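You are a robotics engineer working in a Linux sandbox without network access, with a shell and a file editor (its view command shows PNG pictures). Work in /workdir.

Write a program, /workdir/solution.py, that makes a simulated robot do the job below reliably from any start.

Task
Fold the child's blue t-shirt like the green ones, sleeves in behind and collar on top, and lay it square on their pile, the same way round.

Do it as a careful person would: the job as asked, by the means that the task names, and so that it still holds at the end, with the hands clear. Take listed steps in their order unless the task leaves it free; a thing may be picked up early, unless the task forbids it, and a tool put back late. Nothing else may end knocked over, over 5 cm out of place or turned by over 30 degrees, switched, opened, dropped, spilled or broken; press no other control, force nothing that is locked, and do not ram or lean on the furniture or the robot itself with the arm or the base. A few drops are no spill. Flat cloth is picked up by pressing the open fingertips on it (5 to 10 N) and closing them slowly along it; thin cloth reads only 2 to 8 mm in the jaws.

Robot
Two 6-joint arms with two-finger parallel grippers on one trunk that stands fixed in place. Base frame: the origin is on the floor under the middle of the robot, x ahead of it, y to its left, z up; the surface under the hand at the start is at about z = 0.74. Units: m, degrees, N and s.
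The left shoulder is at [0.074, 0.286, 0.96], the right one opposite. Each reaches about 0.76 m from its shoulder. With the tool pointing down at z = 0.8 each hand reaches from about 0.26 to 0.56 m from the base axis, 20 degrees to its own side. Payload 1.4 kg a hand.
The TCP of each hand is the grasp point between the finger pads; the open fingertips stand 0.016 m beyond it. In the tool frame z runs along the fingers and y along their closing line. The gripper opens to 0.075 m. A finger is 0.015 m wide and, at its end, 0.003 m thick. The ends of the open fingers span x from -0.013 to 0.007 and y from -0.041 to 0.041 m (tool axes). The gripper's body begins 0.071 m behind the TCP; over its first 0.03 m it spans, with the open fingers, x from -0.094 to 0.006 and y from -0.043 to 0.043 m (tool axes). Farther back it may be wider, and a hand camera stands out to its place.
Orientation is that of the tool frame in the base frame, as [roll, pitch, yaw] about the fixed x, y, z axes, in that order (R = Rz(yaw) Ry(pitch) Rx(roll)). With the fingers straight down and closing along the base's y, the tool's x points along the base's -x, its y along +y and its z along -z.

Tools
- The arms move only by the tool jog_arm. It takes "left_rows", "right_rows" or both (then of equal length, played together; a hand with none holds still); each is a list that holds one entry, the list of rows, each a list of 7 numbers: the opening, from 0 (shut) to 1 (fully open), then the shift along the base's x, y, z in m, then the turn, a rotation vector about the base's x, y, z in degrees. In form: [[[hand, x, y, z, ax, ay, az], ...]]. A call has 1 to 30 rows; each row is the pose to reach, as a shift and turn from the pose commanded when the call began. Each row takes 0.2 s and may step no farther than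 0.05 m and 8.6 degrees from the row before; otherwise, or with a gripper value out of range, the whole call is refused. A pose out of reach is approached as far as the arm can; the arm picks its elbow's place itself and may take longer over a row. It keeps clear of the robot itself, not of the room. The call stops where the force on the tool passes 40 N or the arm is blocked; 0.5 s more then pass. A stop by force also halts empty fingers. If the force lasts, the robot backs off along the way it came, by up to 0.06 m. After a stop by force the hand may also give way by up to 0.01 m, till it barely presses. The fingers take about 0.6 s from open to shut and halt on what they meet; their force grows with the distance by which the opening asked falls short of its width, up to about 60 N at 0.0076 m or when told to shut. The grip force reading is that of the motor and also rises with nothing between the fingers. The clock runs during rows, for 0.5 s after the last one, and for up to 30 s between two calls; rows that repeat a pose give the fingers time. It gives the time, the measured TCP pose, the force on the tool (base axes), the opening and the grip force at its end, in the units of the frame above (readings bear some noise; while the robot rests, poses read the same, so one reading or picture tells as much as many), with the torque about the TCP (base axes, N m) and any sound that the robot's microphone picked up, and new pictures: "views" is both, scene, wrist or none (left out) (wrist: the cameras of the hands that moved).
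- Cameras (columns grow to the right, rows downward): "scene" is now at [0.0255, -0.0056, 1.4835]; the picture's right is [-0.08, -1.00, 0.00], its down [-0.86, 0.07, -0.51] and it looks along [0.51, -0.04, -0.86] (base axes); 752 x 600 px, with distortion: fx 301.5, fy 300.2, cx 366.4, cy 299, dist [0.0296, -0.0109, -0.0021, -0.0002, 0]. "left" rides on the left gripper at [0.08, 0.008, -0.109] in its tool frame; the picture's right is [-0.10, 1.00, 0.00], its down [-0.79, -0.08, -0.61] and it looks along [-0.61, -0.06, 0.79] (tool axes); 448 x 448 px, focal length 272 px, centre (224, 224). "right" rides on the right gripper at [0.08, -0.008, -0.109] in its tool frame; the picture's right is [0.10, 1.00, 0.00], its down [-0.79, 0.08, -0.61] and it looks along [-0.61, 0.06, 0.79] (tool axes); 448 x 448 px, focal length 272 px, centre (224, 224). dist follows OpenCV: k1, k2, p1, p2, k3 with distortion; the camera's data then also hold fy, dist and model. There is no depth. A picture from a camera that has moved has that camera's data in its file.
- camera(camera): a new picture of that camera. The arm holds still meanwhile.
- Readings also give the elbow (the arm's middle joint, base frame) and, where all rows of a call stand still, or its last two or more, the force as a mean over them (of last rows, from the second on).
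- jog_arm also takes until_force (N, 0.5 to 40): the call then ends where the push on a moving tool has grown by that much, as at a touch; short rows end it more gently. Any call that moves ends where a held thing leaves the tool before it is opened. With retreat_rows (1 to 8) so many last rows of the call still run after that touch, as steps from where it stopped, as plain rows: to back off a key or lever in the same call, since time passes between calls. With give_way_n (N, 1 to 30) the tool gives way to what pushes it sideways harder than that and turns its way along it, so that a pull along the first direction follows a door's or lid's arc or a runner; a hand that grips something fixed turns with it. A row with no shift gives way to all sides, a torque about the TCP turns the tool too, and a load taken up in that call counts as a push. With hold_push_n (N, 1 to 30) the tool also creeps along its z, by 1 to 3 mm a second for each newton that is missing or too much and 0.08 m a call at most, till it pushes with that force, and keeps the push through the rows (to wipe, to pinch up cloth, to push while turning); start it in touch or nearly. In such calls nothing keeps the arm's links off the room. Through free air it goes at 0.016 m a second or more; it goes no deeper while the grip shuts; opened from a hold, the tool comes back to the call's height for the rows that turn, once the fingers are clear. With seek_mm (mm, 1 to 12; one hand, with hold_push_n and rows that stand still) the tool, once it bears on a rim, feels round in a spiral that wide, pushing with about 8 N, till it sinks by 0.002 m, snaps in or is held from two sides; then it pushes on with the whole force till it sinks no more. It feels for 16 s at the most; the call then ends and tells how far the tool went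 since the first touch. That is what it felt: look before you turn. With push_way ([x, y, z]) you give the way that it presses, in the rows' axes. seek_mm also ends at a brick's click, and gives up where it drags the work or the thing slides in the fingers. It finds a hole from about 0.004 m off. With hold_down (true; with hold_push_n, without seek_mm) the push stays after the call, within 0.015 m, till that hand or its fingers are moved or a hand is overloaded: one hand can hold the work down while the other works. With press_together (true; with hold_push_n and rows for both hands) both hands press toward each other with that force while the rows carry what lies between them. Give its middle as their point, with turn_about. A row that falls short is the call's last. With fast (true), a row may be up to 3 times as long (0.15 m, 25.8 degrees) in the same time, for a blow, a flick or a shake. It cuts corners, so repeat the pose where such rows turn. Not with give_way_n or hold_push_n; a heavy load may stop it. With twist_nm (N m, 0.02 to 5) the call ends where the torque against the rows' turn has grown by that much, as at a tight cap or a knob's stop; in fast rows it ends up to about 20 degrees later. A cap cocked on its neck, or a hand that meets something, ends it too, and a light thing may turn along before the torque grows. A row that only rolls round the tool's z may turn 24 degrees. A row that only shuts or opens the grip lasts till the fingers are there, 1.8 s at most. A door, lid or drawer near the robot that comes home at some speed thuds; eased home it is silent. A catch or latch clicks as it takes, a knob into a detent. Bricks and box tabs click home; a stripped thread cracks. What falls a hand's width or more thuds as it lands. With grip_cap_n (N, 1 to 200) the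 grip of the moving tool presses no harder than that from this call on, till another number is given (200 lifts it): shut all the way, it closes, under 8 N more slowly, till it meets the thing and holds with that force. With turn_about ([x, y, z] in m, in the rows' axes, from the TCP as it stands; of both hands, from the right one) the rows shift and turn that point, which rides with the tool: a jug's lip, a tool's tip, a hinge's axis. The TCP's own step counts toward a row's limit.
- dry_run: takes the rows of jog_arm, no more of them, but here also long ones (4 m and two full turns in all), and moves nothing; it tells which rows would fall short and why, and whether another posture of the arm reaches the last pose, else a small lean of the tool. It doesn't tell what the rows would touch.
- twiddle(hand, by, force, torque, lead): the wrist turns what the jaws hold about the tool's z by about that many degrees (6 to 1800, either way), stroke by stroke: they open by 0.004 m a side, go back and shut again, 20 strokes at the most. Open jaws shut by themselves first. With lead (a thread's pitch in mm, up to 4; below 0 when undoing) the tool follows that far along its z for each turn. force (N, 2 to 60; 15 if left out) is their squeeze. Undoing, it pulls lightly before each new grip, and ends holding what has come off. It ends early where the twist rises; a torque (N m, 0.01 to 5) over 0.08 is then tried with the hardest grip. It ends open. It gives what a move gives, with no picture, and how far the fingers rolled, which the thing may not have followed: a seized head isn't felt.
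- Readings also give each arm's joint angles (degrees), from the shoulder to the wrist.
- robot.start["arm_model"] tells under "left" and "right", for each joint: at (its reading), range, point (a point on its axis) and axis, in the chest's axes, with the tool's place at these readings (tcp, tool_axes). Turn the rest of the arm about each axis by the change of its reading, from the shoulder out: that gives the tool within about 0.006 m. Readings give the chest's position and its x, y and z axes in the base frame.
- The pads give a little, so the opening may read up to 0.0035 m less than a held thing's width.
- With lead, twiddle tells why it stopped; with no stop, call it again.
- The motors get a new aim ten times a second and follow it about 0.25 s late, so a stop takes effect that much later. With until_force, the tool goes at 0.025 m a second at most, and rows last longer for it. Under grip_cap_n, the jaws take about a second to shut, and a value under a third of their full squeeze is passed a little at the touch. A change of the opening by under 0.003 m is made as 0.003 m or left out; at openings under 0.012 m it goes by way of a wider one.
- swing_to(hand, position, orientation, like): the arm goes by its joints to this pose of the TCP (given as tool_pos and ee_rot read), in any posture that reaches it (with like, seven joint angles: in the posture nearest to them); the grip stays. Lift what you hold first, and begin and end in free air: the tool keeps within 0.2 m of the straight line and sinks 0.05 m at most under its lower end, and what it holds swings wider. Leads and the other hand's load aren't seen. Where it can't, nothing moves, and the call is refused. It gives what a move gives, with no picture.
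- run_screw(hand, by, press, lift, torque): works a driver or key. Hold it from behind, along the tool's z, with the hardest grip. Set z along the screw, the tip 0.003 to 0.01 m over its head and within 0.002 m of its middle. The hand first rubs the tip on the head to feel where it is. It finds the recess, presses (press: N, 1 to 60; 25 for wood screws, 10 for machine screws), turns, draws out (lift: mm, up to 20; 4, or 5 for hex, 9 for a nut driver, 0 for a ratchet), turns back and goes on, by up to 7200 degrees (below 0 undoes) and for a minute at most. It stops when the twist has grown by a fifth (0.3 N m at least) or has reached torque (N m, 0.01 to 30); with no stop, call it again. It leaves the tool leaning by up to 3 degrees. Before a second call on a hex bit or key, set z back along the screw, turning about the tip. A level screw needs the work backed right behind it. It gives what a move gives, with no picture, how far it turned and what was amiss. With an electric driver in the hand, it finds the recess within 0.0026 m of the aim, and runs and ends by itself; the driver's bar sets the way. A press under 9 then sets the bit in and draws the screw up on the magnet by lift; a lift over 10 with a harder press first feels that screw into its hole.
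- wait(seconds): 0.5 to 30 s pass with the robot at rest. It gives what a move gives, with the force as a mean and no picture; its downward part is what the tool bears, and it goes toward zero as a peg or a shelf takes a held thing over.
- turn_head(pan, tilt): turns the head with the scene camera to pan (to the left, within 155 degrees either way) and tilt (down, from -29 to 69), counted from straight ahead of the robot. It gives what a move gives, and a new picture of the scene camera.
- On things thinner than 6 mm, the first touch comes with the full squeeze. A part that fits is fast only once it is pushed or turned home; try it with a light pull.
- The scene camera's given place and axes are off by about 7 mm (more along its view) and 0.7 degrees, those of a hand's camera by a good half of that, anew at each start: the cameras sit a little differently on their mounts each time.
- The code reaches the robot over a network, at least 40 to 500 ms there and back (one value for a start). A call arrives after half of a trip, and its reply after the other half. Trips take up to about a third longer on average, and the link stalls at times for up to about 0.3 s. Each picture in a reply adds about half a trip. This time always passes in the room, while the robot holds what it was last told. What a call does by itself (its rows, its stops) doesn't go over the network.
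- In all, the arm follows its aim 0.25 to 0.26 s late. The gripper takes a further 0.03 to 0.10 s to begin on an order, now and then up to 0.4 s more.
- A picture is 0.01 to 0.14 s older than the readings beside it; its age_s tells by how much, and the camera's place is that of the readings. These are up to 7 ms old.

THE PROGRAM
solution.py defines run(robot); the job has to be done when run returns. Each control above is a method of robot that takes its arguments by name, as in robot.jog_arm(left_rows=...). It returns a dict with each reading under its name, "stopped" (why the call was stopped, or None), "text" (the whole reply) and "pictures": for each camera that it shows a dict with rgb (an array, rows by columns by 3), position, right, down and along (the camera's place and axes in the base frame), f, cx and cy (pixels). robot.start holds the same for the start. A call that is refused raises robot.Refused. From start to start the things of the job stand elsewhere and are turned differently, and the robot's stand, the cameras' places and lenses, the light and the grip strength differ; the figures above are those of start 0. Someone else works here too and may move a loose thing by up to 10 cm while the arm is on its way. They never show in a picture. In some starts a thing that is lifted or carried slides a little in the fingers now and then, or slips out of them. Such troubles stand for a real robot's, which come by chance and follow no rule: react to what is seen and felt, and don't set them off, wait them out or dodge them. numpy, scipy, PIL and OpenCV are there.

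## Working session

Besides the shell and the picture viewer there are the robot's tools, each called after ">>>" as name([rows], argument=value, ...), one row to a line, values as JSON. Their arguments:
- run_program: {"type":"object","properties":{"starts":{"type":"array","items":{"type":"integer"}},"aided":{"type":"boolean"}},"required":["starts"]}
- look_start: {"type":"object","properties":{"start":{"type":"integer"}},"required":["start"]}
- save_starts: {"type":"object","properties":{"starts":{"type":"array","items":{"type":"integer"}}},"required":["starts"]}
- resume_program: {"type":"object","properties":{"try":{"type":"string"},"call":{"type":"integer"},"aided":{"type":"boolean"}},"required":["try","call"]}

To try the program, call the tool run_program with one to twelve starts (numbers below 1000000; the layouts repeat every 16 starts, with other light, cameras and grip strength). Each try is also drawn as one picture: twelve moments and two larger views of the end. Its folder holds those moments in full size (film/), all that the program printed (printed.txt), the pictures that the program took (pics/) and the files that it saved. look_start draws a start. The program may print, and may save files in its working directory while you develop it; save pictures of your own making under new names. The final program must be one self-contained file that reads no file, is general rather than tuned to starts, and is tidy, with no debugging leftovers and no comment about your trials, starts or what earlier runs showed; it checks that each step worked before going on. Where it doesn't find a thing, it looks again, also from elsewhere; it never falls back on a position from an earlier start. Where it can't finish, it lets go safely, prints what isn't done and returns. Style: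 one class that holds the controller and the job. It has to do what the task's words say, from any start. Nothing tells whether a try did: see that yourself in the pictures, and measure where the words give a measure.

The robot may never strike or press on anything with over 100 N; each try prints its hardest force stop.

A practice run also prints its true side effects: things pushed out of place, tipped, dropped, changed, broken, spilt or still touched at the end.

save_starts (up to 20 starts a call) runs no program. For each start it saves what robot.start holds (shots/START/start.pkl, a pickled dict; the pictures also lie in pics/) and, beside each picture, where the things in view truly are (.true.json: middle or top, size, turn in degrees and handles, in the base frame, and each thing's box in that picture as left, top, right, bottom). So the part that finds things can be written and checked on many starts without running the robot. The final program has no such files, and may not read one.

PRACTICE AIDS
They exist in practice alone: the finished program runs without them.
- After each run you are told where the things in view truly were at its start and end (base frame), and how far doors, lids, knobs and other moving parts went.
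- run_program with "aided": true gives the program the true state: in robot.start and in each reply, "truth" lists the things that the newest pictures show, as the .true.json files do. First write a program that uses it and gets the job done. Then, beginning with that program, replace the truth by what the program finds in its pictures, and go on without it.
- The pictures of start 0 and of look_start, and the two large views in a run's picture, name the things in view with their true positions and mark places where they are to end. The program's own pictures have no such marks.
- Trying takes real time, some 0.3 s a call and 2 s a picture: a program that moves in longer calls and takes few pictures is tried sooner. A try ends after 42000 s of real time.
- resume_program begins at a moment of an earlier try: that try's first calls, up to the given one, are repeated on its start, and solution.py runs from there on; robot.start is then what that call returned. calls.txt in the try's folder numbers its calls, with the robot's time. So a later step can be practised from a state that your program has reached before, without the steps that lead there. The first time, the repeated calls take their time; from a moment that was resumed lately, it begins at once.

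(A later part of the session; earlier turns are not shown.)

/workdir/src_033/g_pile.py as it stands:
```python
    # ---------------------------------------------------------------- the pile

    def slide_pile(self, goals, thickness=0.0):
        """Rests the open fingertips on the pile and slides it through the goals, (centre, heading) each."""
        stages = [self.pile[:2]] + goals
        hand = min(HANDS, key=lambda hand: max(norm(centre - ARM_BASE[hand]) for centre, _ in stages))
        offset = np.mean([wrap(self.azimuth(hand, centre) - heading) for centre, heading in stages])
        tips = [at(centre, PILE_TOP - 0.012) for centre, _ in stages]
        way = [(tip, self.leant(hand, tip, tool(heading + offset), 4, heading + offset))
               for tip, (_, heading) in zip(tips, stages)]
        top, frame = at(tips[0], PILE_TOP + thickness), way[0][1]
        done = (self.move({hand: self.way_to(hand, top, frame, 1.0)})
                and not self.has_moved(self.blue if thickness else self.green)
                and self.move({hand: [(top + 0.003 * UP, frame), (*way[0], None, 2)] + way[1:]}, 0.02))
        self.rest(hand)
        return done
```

```bash
cd /workdir; cat src/e_spread.py src/f_fold.py
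```

```text
    # ---------------------------------------------------------------- spreading the shirt out

    def choose_workplace(self):
        """Where the flat shirt's collar belongs: as near the middle as the table allows, its hem toward both hands."""
        for aside in np.copysign(np.arange(0, 0.37, 0.01), self.table[0]):
            self.origin, self.heading = np.array([0.29 + 0.09 * abs(aside), aside]), -78 * aside
            self.origin[0] += max(0.02 - self.room(self.origin), 0)
            if all(self.room(self.spot(*p)) > -0.012 for p in PATTERN - [PATTERN[0, 0], 0]):
                break
        self.front = np.clip(self.origin, [0, -0.15], [1, 0.15])

    def spot(self, along, across=0.0):
        """A place on the table, counted from where the collar of the flat shirt belongs."""
        return self.origin + along * unit(self.heading) + across * unit(self.heading + 90)

    def room(self, p):
        """How far a place lies inside the table's near edge."""
        return p @ unit(self.table[0]) - self.table[1]

    def both(self, stages, splay=45, lean=0):
        """Ways for two hands from (middle, height, bearing from right to left, gap) for each stage.

        With no splay the hands head toward each other; it turns them away from the robot.
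        """
        ways = {hand: [] for hand in HANDS}
        for (middle, z, line, gap), hand in itertools.product(stages, HANDS):
            tip = at(middle + SIDE[hand] * gap / 2 * unit(line), z)
            own = self.azimuth(hand, tip)
            heading = own + np.clip(wrap(line - 90 - SIDE[hand] * (90 - splay) - own), -105, 105)
            ways[hand].append((tip, self.leant(hand, tip, tool(heading, lean))))
        return ways

    def misses_at(self, p):
        """How often a pinch near that place has missed since the shirt last hung."""
        return sum(norm(p[:2] - q) < 0.05 for q in self.missed)

    def pinching_place(self, hand, outline, corner, window=0.08):
        """A place just inside the corner, deeper after a miss, or as near to it as hand and table reach; or None."""
        misses = self.misses_at(corner[0])
        wanted = corner[0] - (0.011 + 0.012 * misses) * unit(corner[1])
        places = self.grid(wanted, 0, (window, window), 0.002).reshape(-1, 2)
        inset = -self.distance_field(outline, 0.002)(places @ [1, 1j])
        fit = ((inset > 0.003 + 0.008 * misses) & (norm(places - ARM_BASE[hand]) < REACH) & (self.room(places) > 0.012)
               & ~self.covers_pile(places, 0.03))
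        return places[fit][np.argmin((norm(places - wanted) + 0.5 * inset)[fit])] if fit.any() and misses < 3 else None

    def plan_hold(self, outline, left, right):
        """Pinching poses at two corners, the way from there up to the hang, and its gap; or None."""
        places = {hand: self.pinching_place(hand, outline, corner) for hand, corner in zip(HANDS, (left, right))}
        if any(p is None for p in places.values()):
            return None
        line = 90 + wrap(bearing(places["left"] - places["right"]) - 90)
        if abs(line - 90 + self.heading) > 115:
            return None
        # A hand that heads away from the other one would twist its corner on the way up.
        options = [self.grips(hand, places[hand], inward + wrap(outward + 90 - inward, 180), 1.1)
                   for hand, (_, outward), inward in zip(HANDS, (left, right), (line - 170, line - 10))]
        start, gap = (places["left"] + places["right"]) / 2, max(norm(places["left"] - places["right"]), 0.16)
        lift = self.both([(start + (self.front + [0.08, 0] - start) * share, z, line + (90 - line) * share, gap)
                          for share, z in ((0.4, 0.92), (0.8, 1.05), (1, HANG))])
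        tries = 0
        for pair in sorted(itertools.product(*options), key=lambda pair: pair[0][0] + pair[1][0]):
            poses = {hand: pose for hand, (_, pose) in zip(HANDS, pair)}
            if self.clearance(poses) < 0.006 + 0.004 * tries:
                continue
            up = {hand: [(tip + 0.06 * UP, frame)] + lift[hand] for hand, (tip, frame) in poses.items()}
            if self.can_pinch(poses, up):
                return poses, up, gap
            tries += 1
            if tries == 8:
                break
        return None

    def tighten(self, stage, gap):
        """Moves the hands apart till the cloth holds them back; gives the gap at which it is just taut."""
        while gap < 0.54:
            gap += 0.035
            if not self.carry(self.both([(*stage, gap)])):
                return None
            measured = norm(self.tip("left")[:2] - self.tip("right")[:2])
            if gap - measured > 0.006:
                return measured - 0.35 * (gap - measured) - 0.006
        return gap

    def put_down(self):
        """Lays whatever the hands still hold on the middle of the table and lets go."""
        idle = [hand for hand in HANDS if not self.holds(hand)]
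        busy = [hand for hand in HANDS if hand not in idle]
        if idle:
            self.move({hand: [(self.aim[hand][0] + 0.01 * UP, self.aim[hand][1], 0.5, 3)] for hand in idle})
            self.rest(*idle)
        if len(busy) == 2:
            gap = max(0.16, norm(self.tip("left") - self.tip("right")) - 0.03)
            if min(self.tip(hand)[2] for hand in HANDS) > 0.85:
                self.move(self.both([(self.front + [0.3, 0], TABLE + 0.03, 90, gap)]))
        elif busy and self.tip(busy[0])[2] > 0.85:
            hand = busy[0]
            stages = [at(self.front + [0.12, -0.1 * SIDE[hand]], 1.1),
                      at(self.front + [0.22, 0.18 * SIDE[hand]], TABLE + 0.03)]
            self.move({hand: [(tip, tool(self.azimuth(hand, tip))) for tip in stages]})
        if busy:
            self.let_go({hand: np.zeros(2) for hand in busy}, 0.5)

    def hang(self, poses, up, gap):
        """Hangs the shirt taut between the hands; gives their gap, or None with the hands empty."""
        misses = max(self.misses_at(tip) for tip, _ in poses.values())
        if (self.pinch(poses, min(0.5 + 0.15 * misses, 0.8), min(5 + misses, 7)) and self.carry(up)
                and (gap := self.tighten((self.front + [0.08, 0], HANG, 90), gap - 0.01))):
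            self.missed = []
            return gap
        self.missed += [poses[hand][0][:2] for hand in HANDS if not self.holds(hand)]
        return self.put_down()

    def lay_away(self, gap):
        """Lowers the hanging shirt near the table's edge and draws it out, so that its near side ends on top."""
        near = max(-0.08, 0.19 - min(self.spot(0, side * gap / 2)[0] for side in (1, -1)))
        stages = [(near, HANG), (near, 1.13), (0.12 + 0.4 * near, 0.99), (0.26, 0.855), (0.365, 0.78), (0.4, TABLE + 0.018)]
        if not self.carry(self.both([(self.spot(along), z, self.heading + 90, gap) for along, z in stages]), 0.04):
            return self.put_down()
        self.let_go({hand: 0.028 * unit(self.heading + 50 * SIDE[hand]) for hand in HANDS})
        return True

    def lay_turned(self, gap):
        """Lays the shirt down a quarter turn round, so that the hands can change over."""
        side = -1 if self.front[1] < -0.05 else 1
        (near, far), base = HANDS[::side], np.array([0.29, self.front[1]])
        stages = [(0.13, 0.08, 1.14, 35), (0.16, 0.19, 1.04, 58), (0.175, 0.11, 0.88, 68), (0.18, 0.02, TABLE + 0.022, 75)]
        if not self.carry(self.both([(base + [x, side * y], z, 90 + side * twist, gap)
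                                     for x, y, z, twist in stages], 70), 0.04):
            return self.put_down()
        self.let_go({far: 0.025 * unit(-45 * side)})
        tip, frame = self.aim[near]
        end = tip[:2] + 0.12 * unit(-87 * side)
        self.move({near: [(at(end + [1.4 * max(0.035 - self.room(end), 0), 0], tip[2]), frame)]}, 0.04)
        self.let_go({near: 0.025 * unit(-115 * side)})
        return True

    def drag_in(self, outline):
        """Draws the shirt by one hand off the pile, or to where both can reach it."""
        places = [(p - 0.03 * unit(outward), PILE_TOP, outward)
                  for p, outward in self.corners(self.outline(self.cam, PILE_TOP + 0.012)) if self.covers_pile(p, 0.01)]
        places += [(p - 0.02 * unit(outward), TABLE, outward)
                   for p, outward in self.corners(outline) if not self.covers_pile(p, 0.06)]
        for k, hand in itertools.product(self.random.permutation(len(places)), self.random.permutation(HANDS)):
            p, z, outward = places[k]
            for _, (_, frame) in self.grips(hand, p, outward + 90, 0)[:1]:
                pose = {hand: (at(p, z), frame)}
                up = {hand: [(at(p, z + 0.1), frame), (at(self.front + [0.12, 0], 1.1), tool(-40 * SIDE[hand]))]}
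                if self.room(p) > 0.012 and self.can_pinch(pose, up):
                    if self.pinch(pose, 0.6) and self.move(up):
                        self.missed = []
                    return self.put_down()
        return None

    def turn_over(self, outline, state):
        """Hangs the shirt from its best two corners and lays it down again; gives the new state.

        That is "laid" when it was laid from its hem with the back up, and "turned" when the hands have to change over.
        """
        if self.covers_pile(outline, -0.02).any():
            return self.drag_in(outline)

        def holds():
            if state == "turned" and (corners := self.corners(outline)):
                places = [self.released[OTHER[hand]] for hand in HANDS]
                pair = [min(corners, key=lambda corner: norm(corner[0] - p)) for p in places]
                if all(norm(corner[0] - p) < 0.07 for corner, p in zip(pair, places)):
                    yield 1.0, pair
            for (hem, pair), way in itertools.product(self.holds_to_try(outline, state == "laid")[:8], (1, -1)):
                yield hem, sorted(pair, key=lambda corner: -way * corner[0][1])

        for hem, pair in holds():
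            if plan := self.plan_hold(outline, *pair):
                break
        else:
            return self.drag_in(outline)
        if not (gap := self.hang(*plan)):
            return None
        if hem < 0.3 or not 0.2 < gap < 0.33:
            self.lay_away(gap)
        elif self.shows_print(self.look()):
            return "turned" if self.lay_turned(gap) else None
        elif self.lay_away(gap):
            return "laid"
        return None

    # ---------------------------------------------------------------- folding

    def farthest(self, outline, neck, heading, way, reach):
        """The outline's point on the table that lies farthest that way; all as (along, across) from the neck."""
        local = (outline - neck) @ axes(heading)
        local = local[(self.room(outline) > 0.015) & (local[:, 0] > reach[0]) & (local[:, 0] < reach[1])]
        return local[np.argmax(local @ way)] if len(local) else np.zeros(2)

    def fold_over(self, p, q, heading, ease):
        """Pinches the cloth's edge at p, or as near as can be reached, and turns it over to q.

        At the top of its arc the hand gives the cloth so much ease toward the collar.
        """
        hands = sorted(HANDS, key=lambda hand: max(norm(p - ARM_BASE[hand]), norm(q - ARM_BASE[hand])))
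        rise = 0.055 + 0.15 * norm(q - p)
        for back, hand in itertools.product(np.arange(0, 0.07, 0.005), hands):
            start = p - back * unit(heading)
            for cost, (tip, frame) in self.grips(hand, start, heading, 0.3)[:1]:
                arc = [at(start + (q - p) * share - ease * height * unit(heading), TABLE + 0.014 + rise * height)
                       for share, height in ((0.05, 0.2), (0.3, 0.65), (0.6, 1), (0.85, 0.7), (1, 0.35), (1, 0))]
                level = tool(bearing(frame[:2, 1]) - 90)
                way = {hand: [(point, self.leant(hand, point, level)) for point in arc]}
                if cost < 60 and self.can_pinch({hand: (tip, frame)}, way):
                    if self.pinch({hand: (tip, frame)}) and self.carry(way, 0.035):
                        self.let_go({hand: 0.032 * (q - p) / norm(q - p)})
                        return True
                    return self.put_down()
        return None

    def flap(self, outline, neck, heading, side, sleeve):
        """Where to pinch a sleeve or a hem corner, and where to lay it, as (along, across) from the neck."""
        if sleeve:
            p = self.farthest(outline, neck, heading, [-0.35, side], (0.03, 0.2)) + [0.005, -0.008 * side]
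            line = SLEEVE_FOLD + 0.12 * max(0.222 - side * p[1], 0)
            return p, np.array([p[0] - SLEEVE_UP, 2 * line * side - p[1]])
        p = self.farthest(outline, neck, heading, [0.6, side], (0.33, 0.5)) - [0.014, 0.005 * side]
        return p, np.array([p[0], (2 * HEM_FOLD - 0.143) * side])

    def fold_sides(self, outline, neck, heading):
        """Folds each hem corner and sleeve over the back; gives the outline of the strip, or None."""
        for side, sleeve in itertools.product((1, -1), (False, True)):
            for miss in range(3):
                p, q = self.flap(outline, neck, heading, side, sleeve)
                if side * p[1] < 0.105:
                    break
                p = p - [0, 0.006 * miss * side]
                done = self.fold_over(neck + axes(heading) @ p, neck + axes(heading) @ q, heading, 0 if sleeve else 0.015)
                before, outline = outline, self.survey()
                if outline is None or not done and norm(outline.mean(axis=0) - before.mean(axis=0)) > 0.025:
                    return None
                if done and side * self.flap(outline, neck, heading, side, sleeve)[0][1] < side * p[1] - 0.015:
                    break
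            else:
                return None
        _, length, width = self.extent(outline, self.rectangle(outline)[1])
        return outline if length > 0.38 and width < FOLDED[1] + 0.04 else None

    def turned_in(self, hand, heading, inward, lean):
        """Heading and lean of a hand turned inward by that angle; it goes back first where its wrist can't turn so far."""
        way = heading - inward * SIDE[hand]
        return (way + 180, -lean / 2) if SIDE[hand] * self.heading < -10 else (way, lean)

    def facing(self, middle, z, heading, gap, inward, lean=28):
        """Poses of two hands that hold the ends of an edge."""
        poses = {}
        for hand in HANDS:
            tip = at(middle + SIDE[hand] * gap / 2 * unit(heading + 90), z)
            poses[hand] = (tip, self.leant(hand, tip, tool(*self.turned_in(hand, heading, inward, lean))))
        return poses

    @staticmethod
    def chain(stages):
        return {hand: [stage[hand] for stage in stages] for hand in HANDS}

    def corner_poses(self, middle, heading, gap, inward):
        """Pinching poses of two hands that face each other, leant till there is room between them."""
        return max((self.facing(middle, TABLE, heading, gap, inward, lean) for lean in range(28, 43, 2)),
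                   key=lambda poses: min(self.clearance(poses), 0.014))

    def near_edge(self, outline, heading, slope, inset):
        """The middle and width of the outline a little way in from its two near corners."""
        local = self.resample(outline, 600) @ axes(heading)
        along = np.mean([local[np.argmax(local @ [-slope, side]), 0] for side in (1, -1)]) + inset
        across = local[np.abs(local[:, 0] - along) < 0.003, 1]
        return axes(heading) @ [along, (across.min() + across.max()) / 2], np.ptp(across)

    def fold_collar(self, outline, miss):
        """Turns the collar half of the strip over onto the hem half; gives its heading, or None."""
        middle, heading, _, _ = self.rectangle(outline)
        heading = self.heading + wrap(heading - self.heading, 180)
        along, across = axes(heading).T
        neck = middle + along * ((outline - middle) @ along).min()
        reach = (outline - neck) @ along
        hem = self.extent(outline[reach > reach.max() - 0.08], heading)[0] + 0.04 * along
        start, width = self.near_edge(outline, heading, 0.7, 0.007 + 0.005 * miss)
        gap = width - 0.026 - 0.006 * miss
        end = hem + (OVERLAP - (start - neck) @ along) * along
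        back = np.clip(max(norm(end + SIDE[hand] * gap / 2 * across - ARM_BASE[hand]) for hand in HANDS) - 0.7, 0, 0.05)
        poses, gap = self.corner_poses(start, heading, gap, 115), gap + 0.012
        rise = [(start + (ahead - back) * along, z, inward, 32)
                for ahead, z, inward in ((0, 0.02, 115), (0.015, 0.04, 105), (0.05, 0.1, 95), (0.11, 0.15, 90))]
        fall = [(end - (short + back) * along, z, inward, 28)
                for short, z, inward in ((0.185, 0.16, 90), (0.082, 0.125, 85), (0.02, 0.075, 80), (0, 0.035, 80))]
        way = self.chain([self.facing(middle, TABLE + z, heading, gap, *posture) for middle, z, *posture in rise + fall])
        if not (self.pinch(poses, 0.55 + 0.08 * miss, 4 + miss) and self.carry(way, 0.036)):
            return self.put_down()
        self.let_go({hand: 0.022 * along + 0.008 * SIDE[hand] * across for hand in HANDS}, 0.3)
        return heading

    def measure(self, outline, heading):
        """The folded shirt's place near that heading, with its length and width."""
        heading += wrap(self.rectangle(outline)[1] - heading, 90)
        centre, *size = self.extent(outline, heading)
        return Place(centre, heading), np.array(size)

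    def flaw(self, outline, heading, z):
        """Under 1 if the shirt is a smooth, square packet of the green ones' size with its print in the middle on top."""
        centre, found, *size = self.rectangle(outline)
        bulk = np.array(size if abs(wrap(found - heading, 180)) < 45 else size[::-1])
        if bulk.min() < 0.12:
            return np.inf
        (_, heading), size = self.measure(outline, heading)
        local = (outline - centre) @ axes(heading)
        sticking_out = max(-local[:, 0].min() - bulk[0] / 2, np.abs(local[:, 1]).max() - bulk[1] / 2)
        empty = 1 - cv2.contourArea(outline.astype(np.float32)) / np.ptp(local, axis=0).prod()
        view = self.top_view(self.cam, centre, heading, bulk - 0.03, z + 0.025)
        blue, cells = self.blue({"rgb": view}), self.grid(0, 0, bulk - 0.03, 0.002)
        plain = cv2.erode(np.float32(blue), np.ones((9, 9))) * (np.abs(cells[..., 0] + 0.005) < bulk[0] / 2 - 0.055)
        if np.count_nonzero(~blue) < 300 or not plain.any():
            return np.inf
        fine, coarse = (cv2.GaussianBlur(np.log(view.sum(axis=2) + 1) * plain, (0, 0), sigma)[plain > 0]
                        / cv2.GaussianBlur(plain, (0, 0), sigma)[plain > 0] for sigma in (1.5, 6))
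        return max(np.abs((bulk + size) / 2 + [0.003, 0.005] - FOLDED).max() / 0.02, sticking_out / 0.014, empty / 0.2,
                   abs(cells[~blue][:, 1].mean()) / 0.018, np.abs(fine - coarse).mean() / 0.032)

    def fold(self, outline, neck, heading):
        """Folds the flat shirt; gives the packet's heading, or None."""
        outline = self.fold_sides(outline, neck, heading)
        for miss in range(4):
            if outline is None or self.rectangle(outline)[2] < 0.38:
                break
            if (heading := self.fold_collar(outline, miss)) is not None:
                return heading
            outline = self.survey()
        return None
```

```bash
cd /workdir; cat src/g_pile.py src/h_job.py src/z_run.py
```

```text
    # ---------------------------------------------------------------- the pile

    def sight_pile(self, expected, loaded=False):
        """Looks for the pile. An arm that hides a part of it is swung away for a second picture, which fills the gap."""
        before = self.cam
        self.survey()
        place = expected or self.find_pile(self.cam)
        for hand in HANDS:
            if place and place.centre[0] < 0.32 and SIDE[hand] * place.centre[1] > 0.42:
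                tip = at(ARM_BASE[hand] + 0.62 * unit(-35 * SIDE[hand]), 0.98)
                self.move({hand: [(tip, tool(-35 * SIDE[hand], 50))]})
                cloth = (self.green(self.cam) | self.blue(self.cam))[..., None]
                self.cam = dict(self.cam, rgb=np.where(cloth, self.cam["rgb"], self.look()["rgb"]))
                self.rest(hand)
        if loaded:
            expected = self.followed(before, expected)
        return self.find_pile(self.cam, expected) or expected

    def followed(self, before, expected):
        """Where the loaded pile has gone since an earlier picture, to judge by the shirt that rides on it."""
        def patch(cam, place):
            return self.blue({"rgb": self.top_view(cam, *place, FOLDED + 0.06, PILE_TOP + 0.018, 0.004)})

        def mismatch(place):
            return np.mean(patch(self.cam, place) ^ known) + abs(place.heading - expected.heading) / 3000

        if (outline := self.outline(self.cam, PILE_TOP + 0.018)) is None:
            return expected
        known, best = patch(before, self.pile), Place(self.resample(outline, 100).mean(axis=0), expected.heading)
        for shift, twists in ((0.015, range(-90, 91, 10)), (0.008, (-5, 0, 5)), (0.004, (-3, 0, 3)), (0.002, (-1, 0, 1))):
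            best = min((Place(best.centre + [x, y], best.heading + twist)
                        for x, y in itertools.product((-shift, 0, shift), repeat=2) for twist in twists), key=mismatch)
        return best

    def watch_pile(self, loaded=False):
        """Finds the pile. Where someone else has moved it, its home moves along."""
        found = self.sight_pile(self.pile, loaded)
        shift, twist = found.centre - self.pile.centre, wrap(found.heading - self.pile.heading)
        if norm(shift) > 0.03:
            self.home = Place(self.home.centre + shift, self.home.heading + twist)
        self.pile = found

    def covers_pile(self, points, margin=0.0):
        """Which points lie over the pile."""
        return (np.abs((points - self.pile.centre) @ axes(self.pile.heading)) < FOLDED / 2 + margin).all(axis=-1)

    def route(self, goal, outline):
        """Places, a short step apart, that take the pile to the goal: on the table, in reach and clear of the outline.

        The pile turns only while it slides, so a turn on the spot becomes a small detour.
        """
        start = np.r_[self.pile.centre, self.pile.heading]
        end = np.r_[goal.centre, start[2] + wrap(goal.heading - start[2])]
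        least = min(0.006 * abs(end[2] - start[2]), 0.2)
        span = max(norm(end[:2] - start[:2]), least, 0.01)
        bends = (start + end) / 2 + self.random.uniform(-1, 1, (1500, 1, 3)) * [0.5, 0.5, 80] * span
        bends[0] = (start + end) / 2
        share = np.linspace(0, 1, math.ceil(span / 0.08) + 1)[1:, None]
        paths = np.concatenate([start + (bends - start) * share, bends + (end - bends) * share], axis=1)
        centres = paths[..., :2]
        reach = np.minimum(*(norm(centres - ARM_BASE[hand]) for hand in HANDS))
        trouble = np.maximum.reduce([min(0.1, self.room(goal.centre)) - self.room(centres), reach - 0.63, 0.24 - reach])
        if outline is not None:
            local = (self.resample(outline, 60) - centres[:, :, None]) @ [1, 1j] * np.exp(-1j * np.radians(paths[..., 2:]))
            gaps = np.maximum(np.abs(local.real) - FOLDED[0] / 2, np.abs(local.imag) - FOLDED[1] / 2)
            trouble = np.maximum(trouble, 0.3 * (0.04 - gaps.min(axis=2)))
        legs = np.array([bends[:, 0] - start, end - bends[:, 0]])
        length = norm(legs * [1, 1, 0.002]).sum(axis=0) + 2 * np.maximum(least - norm(legs[..., :2]).sum(axis=0), 0)
        return [Place(p[:2], p[2]) for p in paths[np.argmin(length + 30 * np.maximum(trouble, 0).sum(axis=1))]]

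    def sliding_way(self, hand, stages, spot, twist):
        """Poses of a hand that presses on a spot of the pile and leads it through the stages, as far as it can."""
        way, spot = [], (spot - self.pile.centre) @ axes(self.pile.heading)
        for before, (centre, heading) in zip(stages[:1] + stages, stages):
            lead = 0.02 * (centre - before.centre) / max(norm(centre - before.centre), 0.01)
            place = at(centre + axes(heading) @ spot + lead, PILE_TOP)
            heading += twist + np.clip(heading - stages[0].heading, -7, 7)
            frame = self.leant(hand, place, tool(heading), 4, heading)
            hand_low = (HAND_BALLS[2:, :3] - FINGERTIP) @ frame[2] - HAND_BALLS[2:, 3]
            if self.slack(hand, place, frame) < 1 or hand_low.min() < 0 or self.clearance({hand: (place, frame)}) < 0:
                break
            way.append((self.pressed(hand, place, 10), frame))
        return way

    def slide_pile(self, goal):
        """Slides the bare pile under the open fingertips as far as one hand can; gives where it should be.

        A firm press near its middle, one finger behind the other, keeps the shirts from shifting on each other.
        """
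        stages, options = [self.pile] + self.route(goal, self.outline(self.cam)), []
        for hand, twist, nearer in itertools.product(HANDS, range(-180, 180, 15), (0, 0.02, 0.04)):
            spot = self.pile.centre - nearer * unit(self.azimuth(hand, self.pile.centre))
            if len(way := self.sliding_way(hand, stages, spot, twist)) > 1:
                awkward = np.mean([abs(wrap(bearing(b[1][:, 1]) - bearing(b[0] - a[0]), 180))
                                   + 0.5 * abs(self.joints(hand, *b)[0][5]) for a, b in zip(way, way[1:])])
                options.append((awkward / 200 + 20 * nearer - 2 * len(way) / len(stages), hand, spot, way))
        if not options:
            return None
        _, hand, spot, way = min(options, key=lambda option: option[0])
        top, frame, (end, last) = at(spot, PILE_TOP), way[0][1], way[-1]
        if not self.move({hand: self.way_to(hand, top, frame, 1.0)}) or self.has_moved(self.green):
            return None
        self.move({hand: [(self.pressed(hand, top, 0), frame, None, 2), (*way[0], None, 4)] + way[1:]
                   + [(end, last, None, 2), (at(end, top[2] + 0.04), last)]}, 0.018)
        return stages[len(way) - 1]

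    @staticmethod
    def plan_push(start, goal, style):
        """The push in that style which takes the pile nearest to the goal."""
        shift, wanted = goal.centre - start.centre, wrap(goal.heading - start.heading)
        face = round(wrap(bearing(shift) - start.heading - wanted / 2) / 90)
        slant, length = wrap(bearing(shift) - start.heading - 90 * face), max(norm(shift), 0.001)
        twist = np.clip(np.clip(0.8 * wanted, 2 * (slant - SLANT), 2 * (slant + SLANT)), wanted - 14, wanted + 14)
        twist = np.clip(twist, -230 * length, 230 * length)
        depth, span, lever = FOLDED[face % 2] / 2, FOLDED[1 - face % 2] / 2 - 0.05, 0.012 * math.radians(twist) / length
        aside = np.clip(-depth * math.tan(math.radians(np.clip(slant - twist / 2, -SLANT, SLANT))) - lever, -span, span)
        way = start.heading + 90 * face - math.degrees(math.atan((aside + lever) / depth))
        arc = shift @ unit(way + twist / 2) / np.sinc(twist / 360)
        return Push([Place(start.centre + arc * share * np.sinc(twist * share / 360) * unit(way + twist * share / 2),
                           start.heading + twist * share) for share in np.linspace(0, 1, 7)], face % 4, aside, style)

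    def pushing_way(self, places, face, aside, style):
        """A hand, its way there and its poses with the open fingertips at the lowest shirt's edge; or None."""
        z = TABLE + 0.013 + 0.002 * min(len(self.jammed), 3)
        for hand in HANDS:
            poses = []
            for (centre, heading), back in zip(places[:1] + places + places[-1:], [0.035] + [0] * len(places) + [0.03]):
                inward = heading + 90 * face
                tip = at(centre + axes(inward) @ [-FOLDED[face % 2] / 2 - 0.005 - back, aside], z)
                frame = self.leant(hand, tip, tool(inward + style.facing, style.lean), 2, inward + style.facing)
                if self.slack(hand, tip, frame) < 0 or frame[:2, 2] @ unit(inward) < (-0.3 if style.facing else 0.5):
                    break
                poses.append((tip, frame))
            else:
                over = self.way_to(hand, poses[0][0] + 0.05 * UP, poses[0][1], 1.0)
                if self.fits(self.rows({hand: over + poses})):
                    return hand, over, poses
        return None

    def choose_push(self, goal):
        """The first of one or two pushes that take the loaded pile to the goal, or None."""
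        def cost(pushes):
            end = pushes[-1].places[-1]
            rooms = [self.room(place.centre) for push in pushes for place in push.places]
            return (max(norm(end.centre - goal.centre) / 0.015, abs(wrap(end.heading - goal.heading)) / 15, 1)
                    + 50 * max(min(rooms[0], 0.13) - min(rooms), 0)
                    + sum(push.style.cost + self.jammed.count(push.face)
                          + 2 * norm(push.places[-1].centre - push.places[0].centre) for push in pushes))

        plans = [[self.plan_push(self.pile, goal, style)] for style in PUSH_STYLES]
        for first, second in list(itertools.product(PUSH_STYLES, repeat=2)) * 1000:
            x, y, twist = self.random.uniform(-1, 1, 3) * [0.25, 0.25, 70]
            push = self.plan_push(self.pile, Place((self.pile.centre + goal.centre) / 2 + [x, y], self.pile.heading + twist), first)
            if norm(push.places[-1].centre - self.pile.centre) > 0.025:
                plans.append([push, self.plan_push(push.places[-1], goal, second)])
        refused = []
        for push, *later in sorted(plans, key=cost)[:800]:
            if refused.count((push.face, push.style)) > 8 or not all(self.pushing_way(*p) for p in [push] + later):
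                continue
            hand, over, poses = self.pushing_way(*push)
            if self.is_free({hand: over + poses}):
                return push
            refused.append((push.face, push.style))
        return None

    def push_pile(self, goal):
        """Pushes the loaded pile toward the goal; gives where it should be."""
        if not (push := self.choose_push(goal)):
            return None
        hand, over, (*poses, (end, frame)) = self.pushing_way(*push)
        if not self.move({hand: over}) or self.has_moved(self.blue):
            return None
        if not self.move({hand: poses}, until_force=30):
            self.jammed.append(push.face)
            end, frame = self.aim[hand][0] + end - poses[-1][0], self.aim[hand][1]
        reached = np.argmin([norm(tip - self.aim[hand][0]) for tip, _ in poses[1:]])
        self.move({hand: [(end, frame), (end + 0.09 * UP, frame)]}, 0.025)
        return push.places[reached]

    def bring_pile(self, goal, miss):
        """Moves the pile toward goal() till miss() is under 1, looking after each move; tells whether it came near."""
        self.watch_pile()
        for _ in range(8):
            if miss() < 1:
                break
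            loaded = self.is_loaded(self.cam, self.pile)
            if expected := self.push_pile(goal()) if loaded else self.slide_pile(goal()):
                self.pile = self.sight_pile(expected, loaded)
            else:
                self.watch_pile(loaded)
        return miss() < 1.6

    def park_pile(self):
        """Takes the pile out of the room that the shirt needs."""
        side = np.sign(self.origin[1] if abs(self.origin[1]) > 0.05 else self.pile.centre[1])

        def miss():
            along, across = (self.pile.centre - self.origin) @ axes(self.heading)
            half = np.abs(axes(self.pile.heading - self.heading)) @ FOLDED / 2
            return min(0.28 + half[1] - side * across, 0.13 + along + half[0]) / 0.02

        def goal():
            centre = self.spot((self.pile.centre - self.origin) @ unit(self.heading), 0.39 * side)
            room = self.room(centre)
            return Place(centre + unit(self.heading) * np.clip(2 * (np.clip(room, 0.13, 0.55) - room), -0.4, 0.15),
                         self.heading)

        return self.bring_pile(goal, miss)

    def fetch_pile(self, packet, length):
        """Slides the pile to just in front of the folded shirt, the same way round."""
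        goal = Place(packet.centre - unit(packet.heading) * (length / 2 + FOLDED[0] / 2 + 0.04), packet.heading)

        def miss():
            ahead, aside = (self.pile.centre - goal.centre) @ axes(goal.heading)
            return max(ahead / 0.012, -ahead / 0.025, abs(aside) / 0.03, abs(wrap(self.pile.heading - goal.heading)) / 10)

        return self.room(goal.centre) > 0.03 and self.bring_pile(lambda: goal, miss)

    def return_pile(self):
        """Brings the pile back to where it lay at first."""
        return self.bring_pile(lambda: self.home, lambda: max(norm(self.pile.centre - self.home.centre) / 0.03,
                                                              abs(wrap(self.pile.heading - self.home.heading)) / 19))

    def draw_on(self, outline, packet, miss):
        """Takes the folded shirt by the corners of its fold and draws it over the pile; tells whether it held."""
        along, across = axes(packet.heading).T
        start, width = self.near_edge(outline, packet.heading, 1, 0.008 + 0.005 * miss)
        poses, gap = self.corner_poses(start, packet.heading, width - 0.04, 90), width - 0.036
        ahead, heading = unit(self.pile.heading), self.pile.heading
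        end = self.pile.centre + axes(heading) @ ((start - packet.centre) @ axes(packet.heading) + [0.01, 0])
        way = self.chain([self.facing(middle, z, heading, gap, 90) for middle, z, heading in (
            (start, TABLE + 0.03, packet.heading), (start - 0.04 * along, PILE_TOP + 0.075, packet.heading),
            (end + 0.17 * ahead, PILE_TOP + 0.135, heading), (end + 0.11 * ahead, PILE_TOP + 0.13, heading),
            (end + 0.05 * ahead, PILE_TOP + 0.09, heading), (end + 0.003 * ahead, PILE_TOP + 0.035, heading),
            (end, PILE_TOP + 0.012, heading))])
        if not (self.pinch(poses, 0.7, 4) and self.carry(way, 0.027)):
            return self.put_down()
        self.let_go({hand: 0.02 * SIDE[hand] * across - 0.005 * ahead for hand in HANDS}, 0.45)
        return True

    def stack(self, heading):
        """Gets the folded shirt onto the pile; tells whether it was drawn on."""
        for miss in range(3):
            if (outline := self.survey(TABLE + 0.012)) is None or self.covers_pile(outline, -0.02).any():
                return False
            packet, size = self.measure(outline, heading)
            if size.max() > 0.28 or abs(packet.heading - self.heading) > 22 or not self.fetch_pile(packet, size[0]):
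                return False
            if (outline := self.survey(TABLE + 0.012)) is None:
                return False
            seen = self.measure(outline, heading)[0]
            drawn = norm(seen.centre - packet.centre) < 0.015 and self.draw_on(outline, seen, miss)
            self.survey()
            if drawn:
                found = self.find_pile(self.cam, self.pile)
                if found and norm(found.centre - self.pile.centre) > 0.015:
                    self.pile = found
                return True
        return False

    def misplacement(self):
        """Under 1 if the shirt lies square on the pile, edge over edge."""
        outlines = [self.outline(self.cam, PILE_TOP + z) for z in (0.006, 0.02)]
        if outlines[0] is None:
            return np.inf
        local = (np.array(outlines) - self.pile.centre) @ axes(self.pile.heading)
        edges = np.c_[local.max(axis=1), -local.min(axis=1)].min(axis=0) - np.tile(FOLDED / 2, 2)
        askew = abs(self.measure(outlines[0], self.pile.heading)[0].heading - self.pile.heading)
        return max(edges.max() / 0.017, -edges.min() / 0.027, askew / 8)

    # ---------------------------------------------------------------- the job

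    def look_around(self):
        """Turns the head till the shirt and the pile are well in view; tells whether they are."""
        self.rest(*HANDS)
        for pan, tilt in VIEWS:
            self.reading = self.robot.turn_head(pan=pan, tilt=tilt)
            if self.survey() is not None and (pile := self.home or self.find_pile(self.cam)):
                aside = bearing(pile.centre)
                if abs(aside - pan) > 55:
                    self.reading = self.robot.turn_head(pan=aside - math.copysign(55, aside - pan), tilt=tilt)
                    self.survey()
                return True
        return False

    def prepare(self):
        """Finds the shirt, the pile and the table; tells whether all are there."""
        if not self.look_around():
            return False
        self.calibrate()
        self.home = self.pile = self.sight_pile(None)
        if (outline := self.survey()) is None or not self.pile:
            return False
        self.table = self.find_table(self.cam, outline.mean(axis=0))
        self.choose_workplace()
        return True

    def spread(self):
        """Hangs and lays the shirt till it lies flat, back up and collar near; gives outline, neck and heading.

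        After the hands have changed over, a sleeve that doesn't show in full lies under the shirt and would stick out.
        """
        before, state, refused = None, None, 0
        for turns_left in range(TURNS, -1, -1):
            self.park_pile()
            if (outline := self.survey()) is None:
                break
            if state == "laid" and not self.shows_print(self.cam):
                neck, heading, flaw = self.fit_flat(outline, before == "turned")
                if flaw < 1 + 0.15 * refused:
                    return outline, neck, heading
                refused += 1
            if turns_left:
                before, state = state, self.turn_over(outline, state)
        return None

    def attempt(self, allowed):
        """Spreads, folds and stacks the shirt, as long as its flaw is allowed; gives that flaw, or None if it broke off."""
        if not (flat := self.spread()) or (heading := self.fold(*flat)) is None:
            return None
        outline = self.survey(TABLE + 0.018)
        if outline is None or self.flaw(outline, heading, TABLE) > 1.25 * allowed or not self.stack(heading):
            return None
        if (outline := self.outline(self.cam, PILE_TOP + 0.012)) is None:
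            return None
        flaw = max(self.misplacement(), self.flaw(outline, self.pile.heading, PILE_TOP))
        if flaw <= allowed:
            self.return_pile()
            flaw = max(flaw, 0.8 * self.misplacement())
        return flaw if flaw <= allowed else None

    def work(self):
        """Does the job; gives what is left undone."""
        if not self.prepare():
            return ["the blue shirt, the green pile or their table was not found"]
        undone = ["the shirt does not lie folded on the pile"]
        for allowed in ALLOWED_FLAWS:
            last = self.reading["t"] > PATIENCE
            if (flaw := self.attempt(np.inf if last else allowed)) is not None:
                undone = [] if flaw <= 1 else ["the shirt does not lie neat and square on the pile"]
            if flaw is not None or last or not self.look_around():
                break
        return undone + ([] if self.return_pile() else ["the pile is not back in its place"])

    def run(self):
        """Does the job, ends with the hands empty and clear, and prints what isn't done."""
        try:
            undone = self.work()
        except self.robot.Refused as refusal:
            undone = [f"the job was broken off, as the robot refused a call: {refusal}"]
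            self.aim = {hand: self.pose(hand) for hand in HANDS}
            self.put_down()
        self.rest(*HANDS)
        for line in undone:
            print("Not done:", line)


def run(robot):
    ShirtFolder(robot).run()
```

```bash
cd /workdir; du -sh runs/* | sort -h | tail -15; ls runs | cut -c1-3 | sort -u | tr '\n' ' '; cat dev/y1.py | tail -12; python -c "import ast;ast.parse(open('solution.py').read())"
```

```text
83M	runs/054_start153
87M	runs/054_start163
101M	runs/054_start164
103M	runs/042_start93
105M	runs/052_start126
112M	runs/054_start181
113M	runs/042_start85
123M	runs/054_start177
130M	runs/042_start81
130M	runs/054_start157
130M	runs/054_start165
136M	runs/054_start156
148M	runs/054_start161
150M	runs/054_start160
182M	runs/052_start121
003 004 005 006 007 008 009 010 011 012 013 014 015 016 017 018 019 020 021 022 023 024 025 026 027 028 029 030 031 032 033 034 035 036 037 038 039 040 041 042 043 044 045 046 047 048 049 050 051 052 053 054 055 056 057 class Late(Exception): pass
_park=J.park_pile
def park(j):
    if j.reading['t']>620: raise Late()
    return _park(j)
J.park_pile=park
def run(robot):
    j=begin(robot,J)
    try: j.run(); print('END',j.pile,j.home); j.misplacement(); snap(j,'end')
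    except Late: print('LATE')
    except Exception: print(traceback.format_exc())
```

```bash
cd /workdir; for r in 042 046 052 053 045 047 048 049 050 051; do find runs/${r}_* -name 'p*.pkl' ! -name 'p001*' -delete 2>/dev/null; find runs/${r}_* -path '*pics*' -name '*.png' -delete 2>/dev/null; done; find runs/054_* -path '*pics*' -name '*.png' -delete; du -sh runs
```

```text
1.9G	runs
```

>>> run_program(starts=[209,213,225,229,205,211,212,204,208,202,200,214], aided=true)

```text
start 209: the program ran to its end; ended at 569 s after 268 calls; force stops 0; side effects: guest pile was pushed out of place; guest pile was pushed out of place; picture: runs/058_start209/film.png
truly, at the start (base frame, m): blue t-shirt middle [0.412, -0.279, 0.766], its own corners (two of the hem, then the upper outer ends) [[0.421, -0.296, 0.741], [0.435, -0.23, 0.741], [0.443, -0.189, 0.745], [0.412, -0.378, 0.741]], the middle of its top edge [0.49, -0.194, 0.741], 24% lying open; folded green t-shirt middle [0.137, -0.625, 0.771], turned -134.0 degrees; folded green t-shirt middle [0.138, -0.622, 0.75], turned -137.0 degrees
truly, at the end (base frame, m): blue t-shirt middle [0.518, -0.226, 0.756], its own corners (two of the hem, then the upper outer ends) [[0.491, -0.206, 0.744], [0.512, -0.14, 0.741], [0.488, -0.069, 0.741], [0.52, -0.198, 0.754]], the middle of its top edge [0.425, -0.203, 0.742], 31% lying open; folded green t-shirt middle [0.431, -0.747, 0.771], turned -165.0 degrees; folded green t-shirt middle [0.482, -0.727, 0.75], turned -155.0 degrees

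start 213: the program ran to its end; ended at 580 s after 263 calls; force stops 0; side effects: guest pile was pushed out of place; picture: runs/058_start213/film.png
truly, at the start (base frame, m): blue t-shirt middle [0.461, 0.237, 0.766], its own corners (two of the hem, then the upper outer ends) [[0.477, 0.247, 0.741], [0.411, 0.257, 0.741], [0.369, 0.263, 0.745], [0.56, 0.242, 0.741]], the middle of its top edge [0.372, 0.31, 0.741], 24% lying open; folded green t-shirt middle [0.667, -0.056, 0.771], turned -16.0 degrees
truly, at the end (base frame, m): blue t-shirt middle [0.537, 0.182, 0.745], its own corners (two of the hem, then the upper outer ends) [[0.617, -0.052, 0.744], [0.366, 0.027, 0.742], [0.326, 0.292, 0.741], [0.784, 0.249, 0.752]], the middle of its top edge [0.567, 0.366, 0.742], 91% lying open; folded green t-shirt middle [0.539, 0.603, 0.771], turned -97.0 degrees; folded green t-shirt middle [0.533, 0.601, 0.75], turned -97.0 degrees

start 225: the program ran to its end; ended at 580 s after 241 calls; force stops 0; side effects: none; picture: runs/058_start225/film.png
truly, at the start (base frame, m): blue t-shirt middle [0.412, -0.279, 0.766], its own corners (two of the hem, then the upper outer ends) [[0.421, -0.296, 0.741], [0.435, -0.23, 0.741], [0.443, -0.189, 0.745], [0.412, -0.378, 0.741]], the middle of its top edge [0.49, -0.194, 0.741], 24% lying open; folded green t-shirt middle [0.137, -0.625, 0.771], turned -134.0 degrees; folded green t-shirt middle [0.138, -0.622, 0.75], turned -137.0 degrees
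truly, at the end (base frame, m): blue t-shirt middle [0.546, -0.253, 0.746], its own corners (two of the hem, then the upper outer ends) [[0.36, -0.058, 0.746], [0.587, -0.084, 0.746], [0.761, -0.263, 0.745], [0.33, -0.389, 0.742]], the middle of its top edge [0.583, -0.43, 0.742], 86% lying open; folded green t-shirt middle [0.137, -0.625, 0.771], turned -134.0 degrees; folded green t-shirt middle [0.138, -0.622, 0.75], turned -137.0 degrees

start 229: the program ran to its end; ended at 564 s after 265 calls; force stops 0; side effects: guest pile was pushed out of place; picture: runs/058_start229/film.png
truly, at the start (base frame, m): blue t-shirt middle [0.461, 0.237, 0.766], its own corners (two of the hem, then the upper outer ends) [[0.477, 0.247, 0.741], [0.411, 0.257, 0.741], [0.369, 0.263, 0.745], [0.56, 0.242, 0.741]], the middle of its top edge [0.372, 0.31, 0.741], 24% lying open
truly, at the end (base frame, m): blue t-shirt middle [0.598, 0.16, 0.747], its own corners (two of the hem, then the upper outer ends) [[0.479, 0.395, 0.742], [0.349, 0.107, 0.752], [0.656, -0.068, 0.76], [0.774, 0.312, 0.755]], the middle of its top edge [0.618, 0.136, 0.756], 71% lying open; folded green t-shirt middle [0.531, 0.597, 0.771], turned -101.0 degrees; folded green t-shirt middle [0.525, 0.593, 0.75], turned -103.0 degrees

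start 205: the program ran to its end; ended at 623 s after 288 calls; force stops 0; side effects: guest pile was pushed out of place; picture: runs/058_start205/film.png
truly, at the start (base frame, m): blue t-shirt middle [0.436, 0.221, 0.766], its own corners (two of the hem, then the upper outer ends) [[0.451, 0.21, 0.741], [0.434, 0.275, 0.741], [0.423, 0.316, 0.745], [0.478, 0.132, 0.741]], the middle of its top edge [0.468, 0.332, 0.741], 24% lying open; folded green t-shirt middle [0.538, -0.224, 0.771], turned -66.0 degrees; folded green t-shirt middle [0.535, -0.222, 0.75], turned -69.0 degrees
truly, at the end (base frame, m): blue t-shirt middle [0.64, -0.002, 0.757], its own corners (two of the hem, then the upper outer ends) [[0.69, -0.018, 0.745], [0.7, -0.023, 0.751], [0.665, -0.104, 0.741], [0.651, -0.039, 0.768]], the middle of its top edge [0.762, 0.003, 0.742], 28% lying open; folded green t-shirt middle [0.413, 0.382, 0.771], turned -92.0 degrees; folded green t-shirt middle [0.412, 0.381, 0.75], turned -92.0 degrees

start 211: the program ran to its end; ended at 587 s after 281 calls; force stops 0; side effects: guest pile was pushed out of place; picture: runs/058_start211/film.png
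truly, at the start (base frame, m): blue t-shirt middle [0.488, 0.094, 0.766], its own corners (two of the hem, then the upper outer ends) [[0.507, 0.096, 0.741], [0.452, 0.134, 0.741], [0.418, 0.158, 0.745], [0.579, 0.054, 0.741]], the middle of its top edge [0.441, 0.199, 0.741], 24% lying open; folded green t-shirt middle [0.538, -0.32, 0.771], turned -96.0 degrees; folded green t-shirt middle [0.536, -0.322, 0.75], turned -98.0 degrees
truly, at the end (base frame, m): blue t-shirt middle [0.673, -0.035, 0.755], its own corners (two of the hem, then the upper outer ends) [[0.737, -0.001, 0.749], [0.518, 0.083, 0.748], [0.723, 0.157, 0.753], [0.714, -0.027, 0.774]], the middle of its top edge [0.707, -0.027, 0.741], 34% lying open; folded green t-shirt middle [0.513, -0.394, 0.771], turned -102.0 degrees; folded green t-shirt middle [0.51, -0.38, 0.75], turned -93.0 degrees

start 212: the program ran to its end; ended at 589 s after 274 calls; force stops 0; side effects: guest pile was pushed out of place; picture: runs/058_start212/film.png
truly, at the start (base frame, m): blue t-shirt middle [0.497, 0.095, 0.766], its own corners (two of the hem, then the upper outer ends) [[0.516, 0.095, 0.741], [0.462, 0.136, 0.741], [0.429, 0.161, 0.745], [0.586, 0.052, 0.741]], the middle of its top edge [0.453, 0.201, 0.741], 24% lying open; folded green t-shirt middle [0.49, -0.296, 0.771], turned -93.0 degrees; folded green t-shirt middle [0.488, -0.296, 0.75], turned -96.0 degrees
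truly, at the end (base frame, m): blue t-shirt middle [0.502, -0.009, 0.745], its own corners (two of the hem, then the upper outer ends) [[0.728, 0.112, 0.748], [0.713, -0.099, 0.745], [0.371, -0.131, 0.751], [0.372, 0.139, 0.749]], the middle of its top edge [0.304, -0.011, 0.746], 85% lying open; folded green t-shirt middle [0.437, -0.401, 0.771], turned -79.0 degrees; folded green t-shirt middle [0.438, -0.391, 0.75], turned -82.0 degrees

start 204: the program ran to its end; ended at 567 s after 271 calls; force stops 0; side effects: guest pile was pushed out of place; picture: runs/058_start204/film.png
truly, at the start (base frame, m): blue t-shirt middle [0.433, -0.046, 0.766], its own corners (two of the hem, then the upper outer ends) [[0.452, -0.049, 0.741], [0.407, 0.0, 0.741], [0.378, 0.031, 0.745], [0.513, -0.105, 0.741]], the middle of its top edge [0.409, 0.066, 0.741], 24% lying open; folded green t-shirt middle [0.536, -0.441, 0.771], turned -117.0 degrees; folded green t-shirt middle [0.534, -0.432, 0.75], turned -120.0 degrees
truly, at the end (base frame, m): blue t-shirt middle [0.612, 0.04, 0.747], its own corners (two of the hem, then the upper outer ends) [[0.501, 0.231, 0.742], [0.433, -0.048, 0.754], [0.691, -0.216, 0.758], [0.579, 0.211, 0.75]], the middle of its top edge [0.564, -0.004, 0.754], 58% lying open; folded green t-shirt middle [0.376, -0.391, 0.771], turned -90.0 degrees; folded green t-shirt middle [0.376, -0.389, 0.75], turned -93.0 degrees

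start 208: the program ran to its end; ended at 396 s after 196 calls; force stops 0; side effects: none; picture: runs/058_start208/film.png
truly, at the start (base frame, m): blue t-shirt middle [0.461, -0.023, 0.766], its own corners (two of the hem, then the upper outer ends) [[0.478, -0.031, 0.741], [0.449, 0.029, 0.741], [0.431, 0.067, 0.745], [0.52, -0.102, 0.741]], the middle of its top edge [0.471, 0.092, 0.741], 24% lying open; folded green t-shirt middle [0.497, -0.509, 0.771], turned -76.0 degrees; folded green t-shirt middle [0.496, -0.5, 0.75], turned -78.0 degrees
truly, at the end (base frame, m): blue t-shirt middle [0.469, -0.511, 0.796], its own corners (two of the hem, then the upper outer ends) [[0.533, -0.483, 0.797], [0.54, -0.498, 0.793], [0.465, -0.534, 0.787], [0.476, -0.44, 0.787]], the middle of its top edge [0.591, -0.483, 0.783], 29% lying open; folded green t-shirt middle [0.481, -0.508, 0.771], turned -75.0 degrees; folded green t-shirt middle [0.481, -0.498, 0.75], turned -77.0 degrees

start 202: the program ran to its end; ended at 415 s after 194 calls; force stops 0; side effects: none; picture: runs/058_start202/film.png
truly, at the start (base frame, m): blue t-shirt middle [0.413, -0.151, 0.766], its own corners (two of the hem, then the upper outer ends) [[0.43, -0.157, 0.741], [0.395, -0.1, 0.741], [0.373, -0.065, 0.745], [0.48, -0.223, 0.741]], the middle of its top edge [0.41, -0.036, 0.741], 24% lying open; folded green t-shirt middle [0.451, -0.463, 0.771], turned -85.0 degrees; folded green t-shirt middle [0.451, -0.457, 0.75], turned -87.0 degrees
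truly, at the end (base frame, m): blue t-shirt middle [0.411, -0.466, 0.796], its own corners (two of the hem, then the upper outer ends) [[0.491, -0.422, 0.799], [0.471, -0.441, 0.801], [0.422, -0.525, 0.797], [0.441, -0.502, 0.805]], the middle of its top edge [0.527, -0.45, 0.783], 27% lying open; folded green t-shirt middle [0.428, -0.464, 0.771], turned -86.0 degrees; folded green t-shirt middle [0.43, -0.459, 0.75], turned -88.0 degrees

start 200: the program ran to its end; ended at 523 s after 209 calls; force stops 0; side effects: none; picture: runs/058_start200/film.png
truly, at the start (base frame, m): blue t-shirt middle [0.513, -0.131, 0.766], its own corners (two of the hem, then the upper outer ends) [[0.531, -0.136, 0.741], [0.491, -0.083, 0.741], [0.465, -0.049, 0.745], [0.588, -0.196, 0.741]], the middle of its top edge [0.499, -0.017, 0.741], 24% lying open; folded green t-shirt middle [0.503, -0.494, 0.771], turned -92.0 degrees; folded green t-shirt middle [0.501, -0.493, 0.75], turned -94.0 degrees
truly, at the end (base frame, m): blue t-shirt middle [0.457, -0.488, 0.796], its own corners (two of the hem, then the upper outer ends) [[0.528, -0.513, 0.792], [0.525, -0.529, 0.795], [0.491, -0.478, 0.791], [0.45, -0.527, 0.801]], the middle of its top edge [0.574, -0.516, 0.783], 28% lying open; folded green t-shirt middle [0.475, -0.486, 0.771], turned -106.0 degrees; folded green t-shirt middle [0.474, -0.488, 0.75], turned -106.0 degrees

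start 214: the program ran to its end; ended at 577 s after 274 calls; force stops 0; side effects: none; picture: runs/058_start214/film.png
truly, at the start (base frame, m): blue t-shirt middle [0.497, -0.086, 0.766], its own corners (two of the hem, then the upper outer ends) [[0.516, -0.085, 0.741], [0.461, -0.046, 0.741], [0.427, -0.022, 0.745], [0.588, -0.126, 0.741]], the middle of its top edge [0.45, 0.019, 0.741], 24% lying open; folded green t-shirt middle [0.505, -0.413, 0.771], turned -108.0 degrees; folded green t-shirt middle [0.503, -0.409, 0.75], turned -110.0 degrees
truly, at the end (base frame, m): blue t-shirt middle [0.517, 0.003, 0.746], its own corners (two of the hem, then the upper outer ends) [[0.724, 0.135, 0.766], [0.723, -0.105, 0.754], [0.395, -0.207, 0.747], [0.468, 0.164, 0.741]], the middle of its top edge [0.323, 0.01, 0.743], 84% lying open; folded green t-shirt middle [0.481, -0.414, 0.771], turned -100.0 degrees; folded green t-shirt middle [0.483, -0.399, 0.75], turned -93.0 degrees
```

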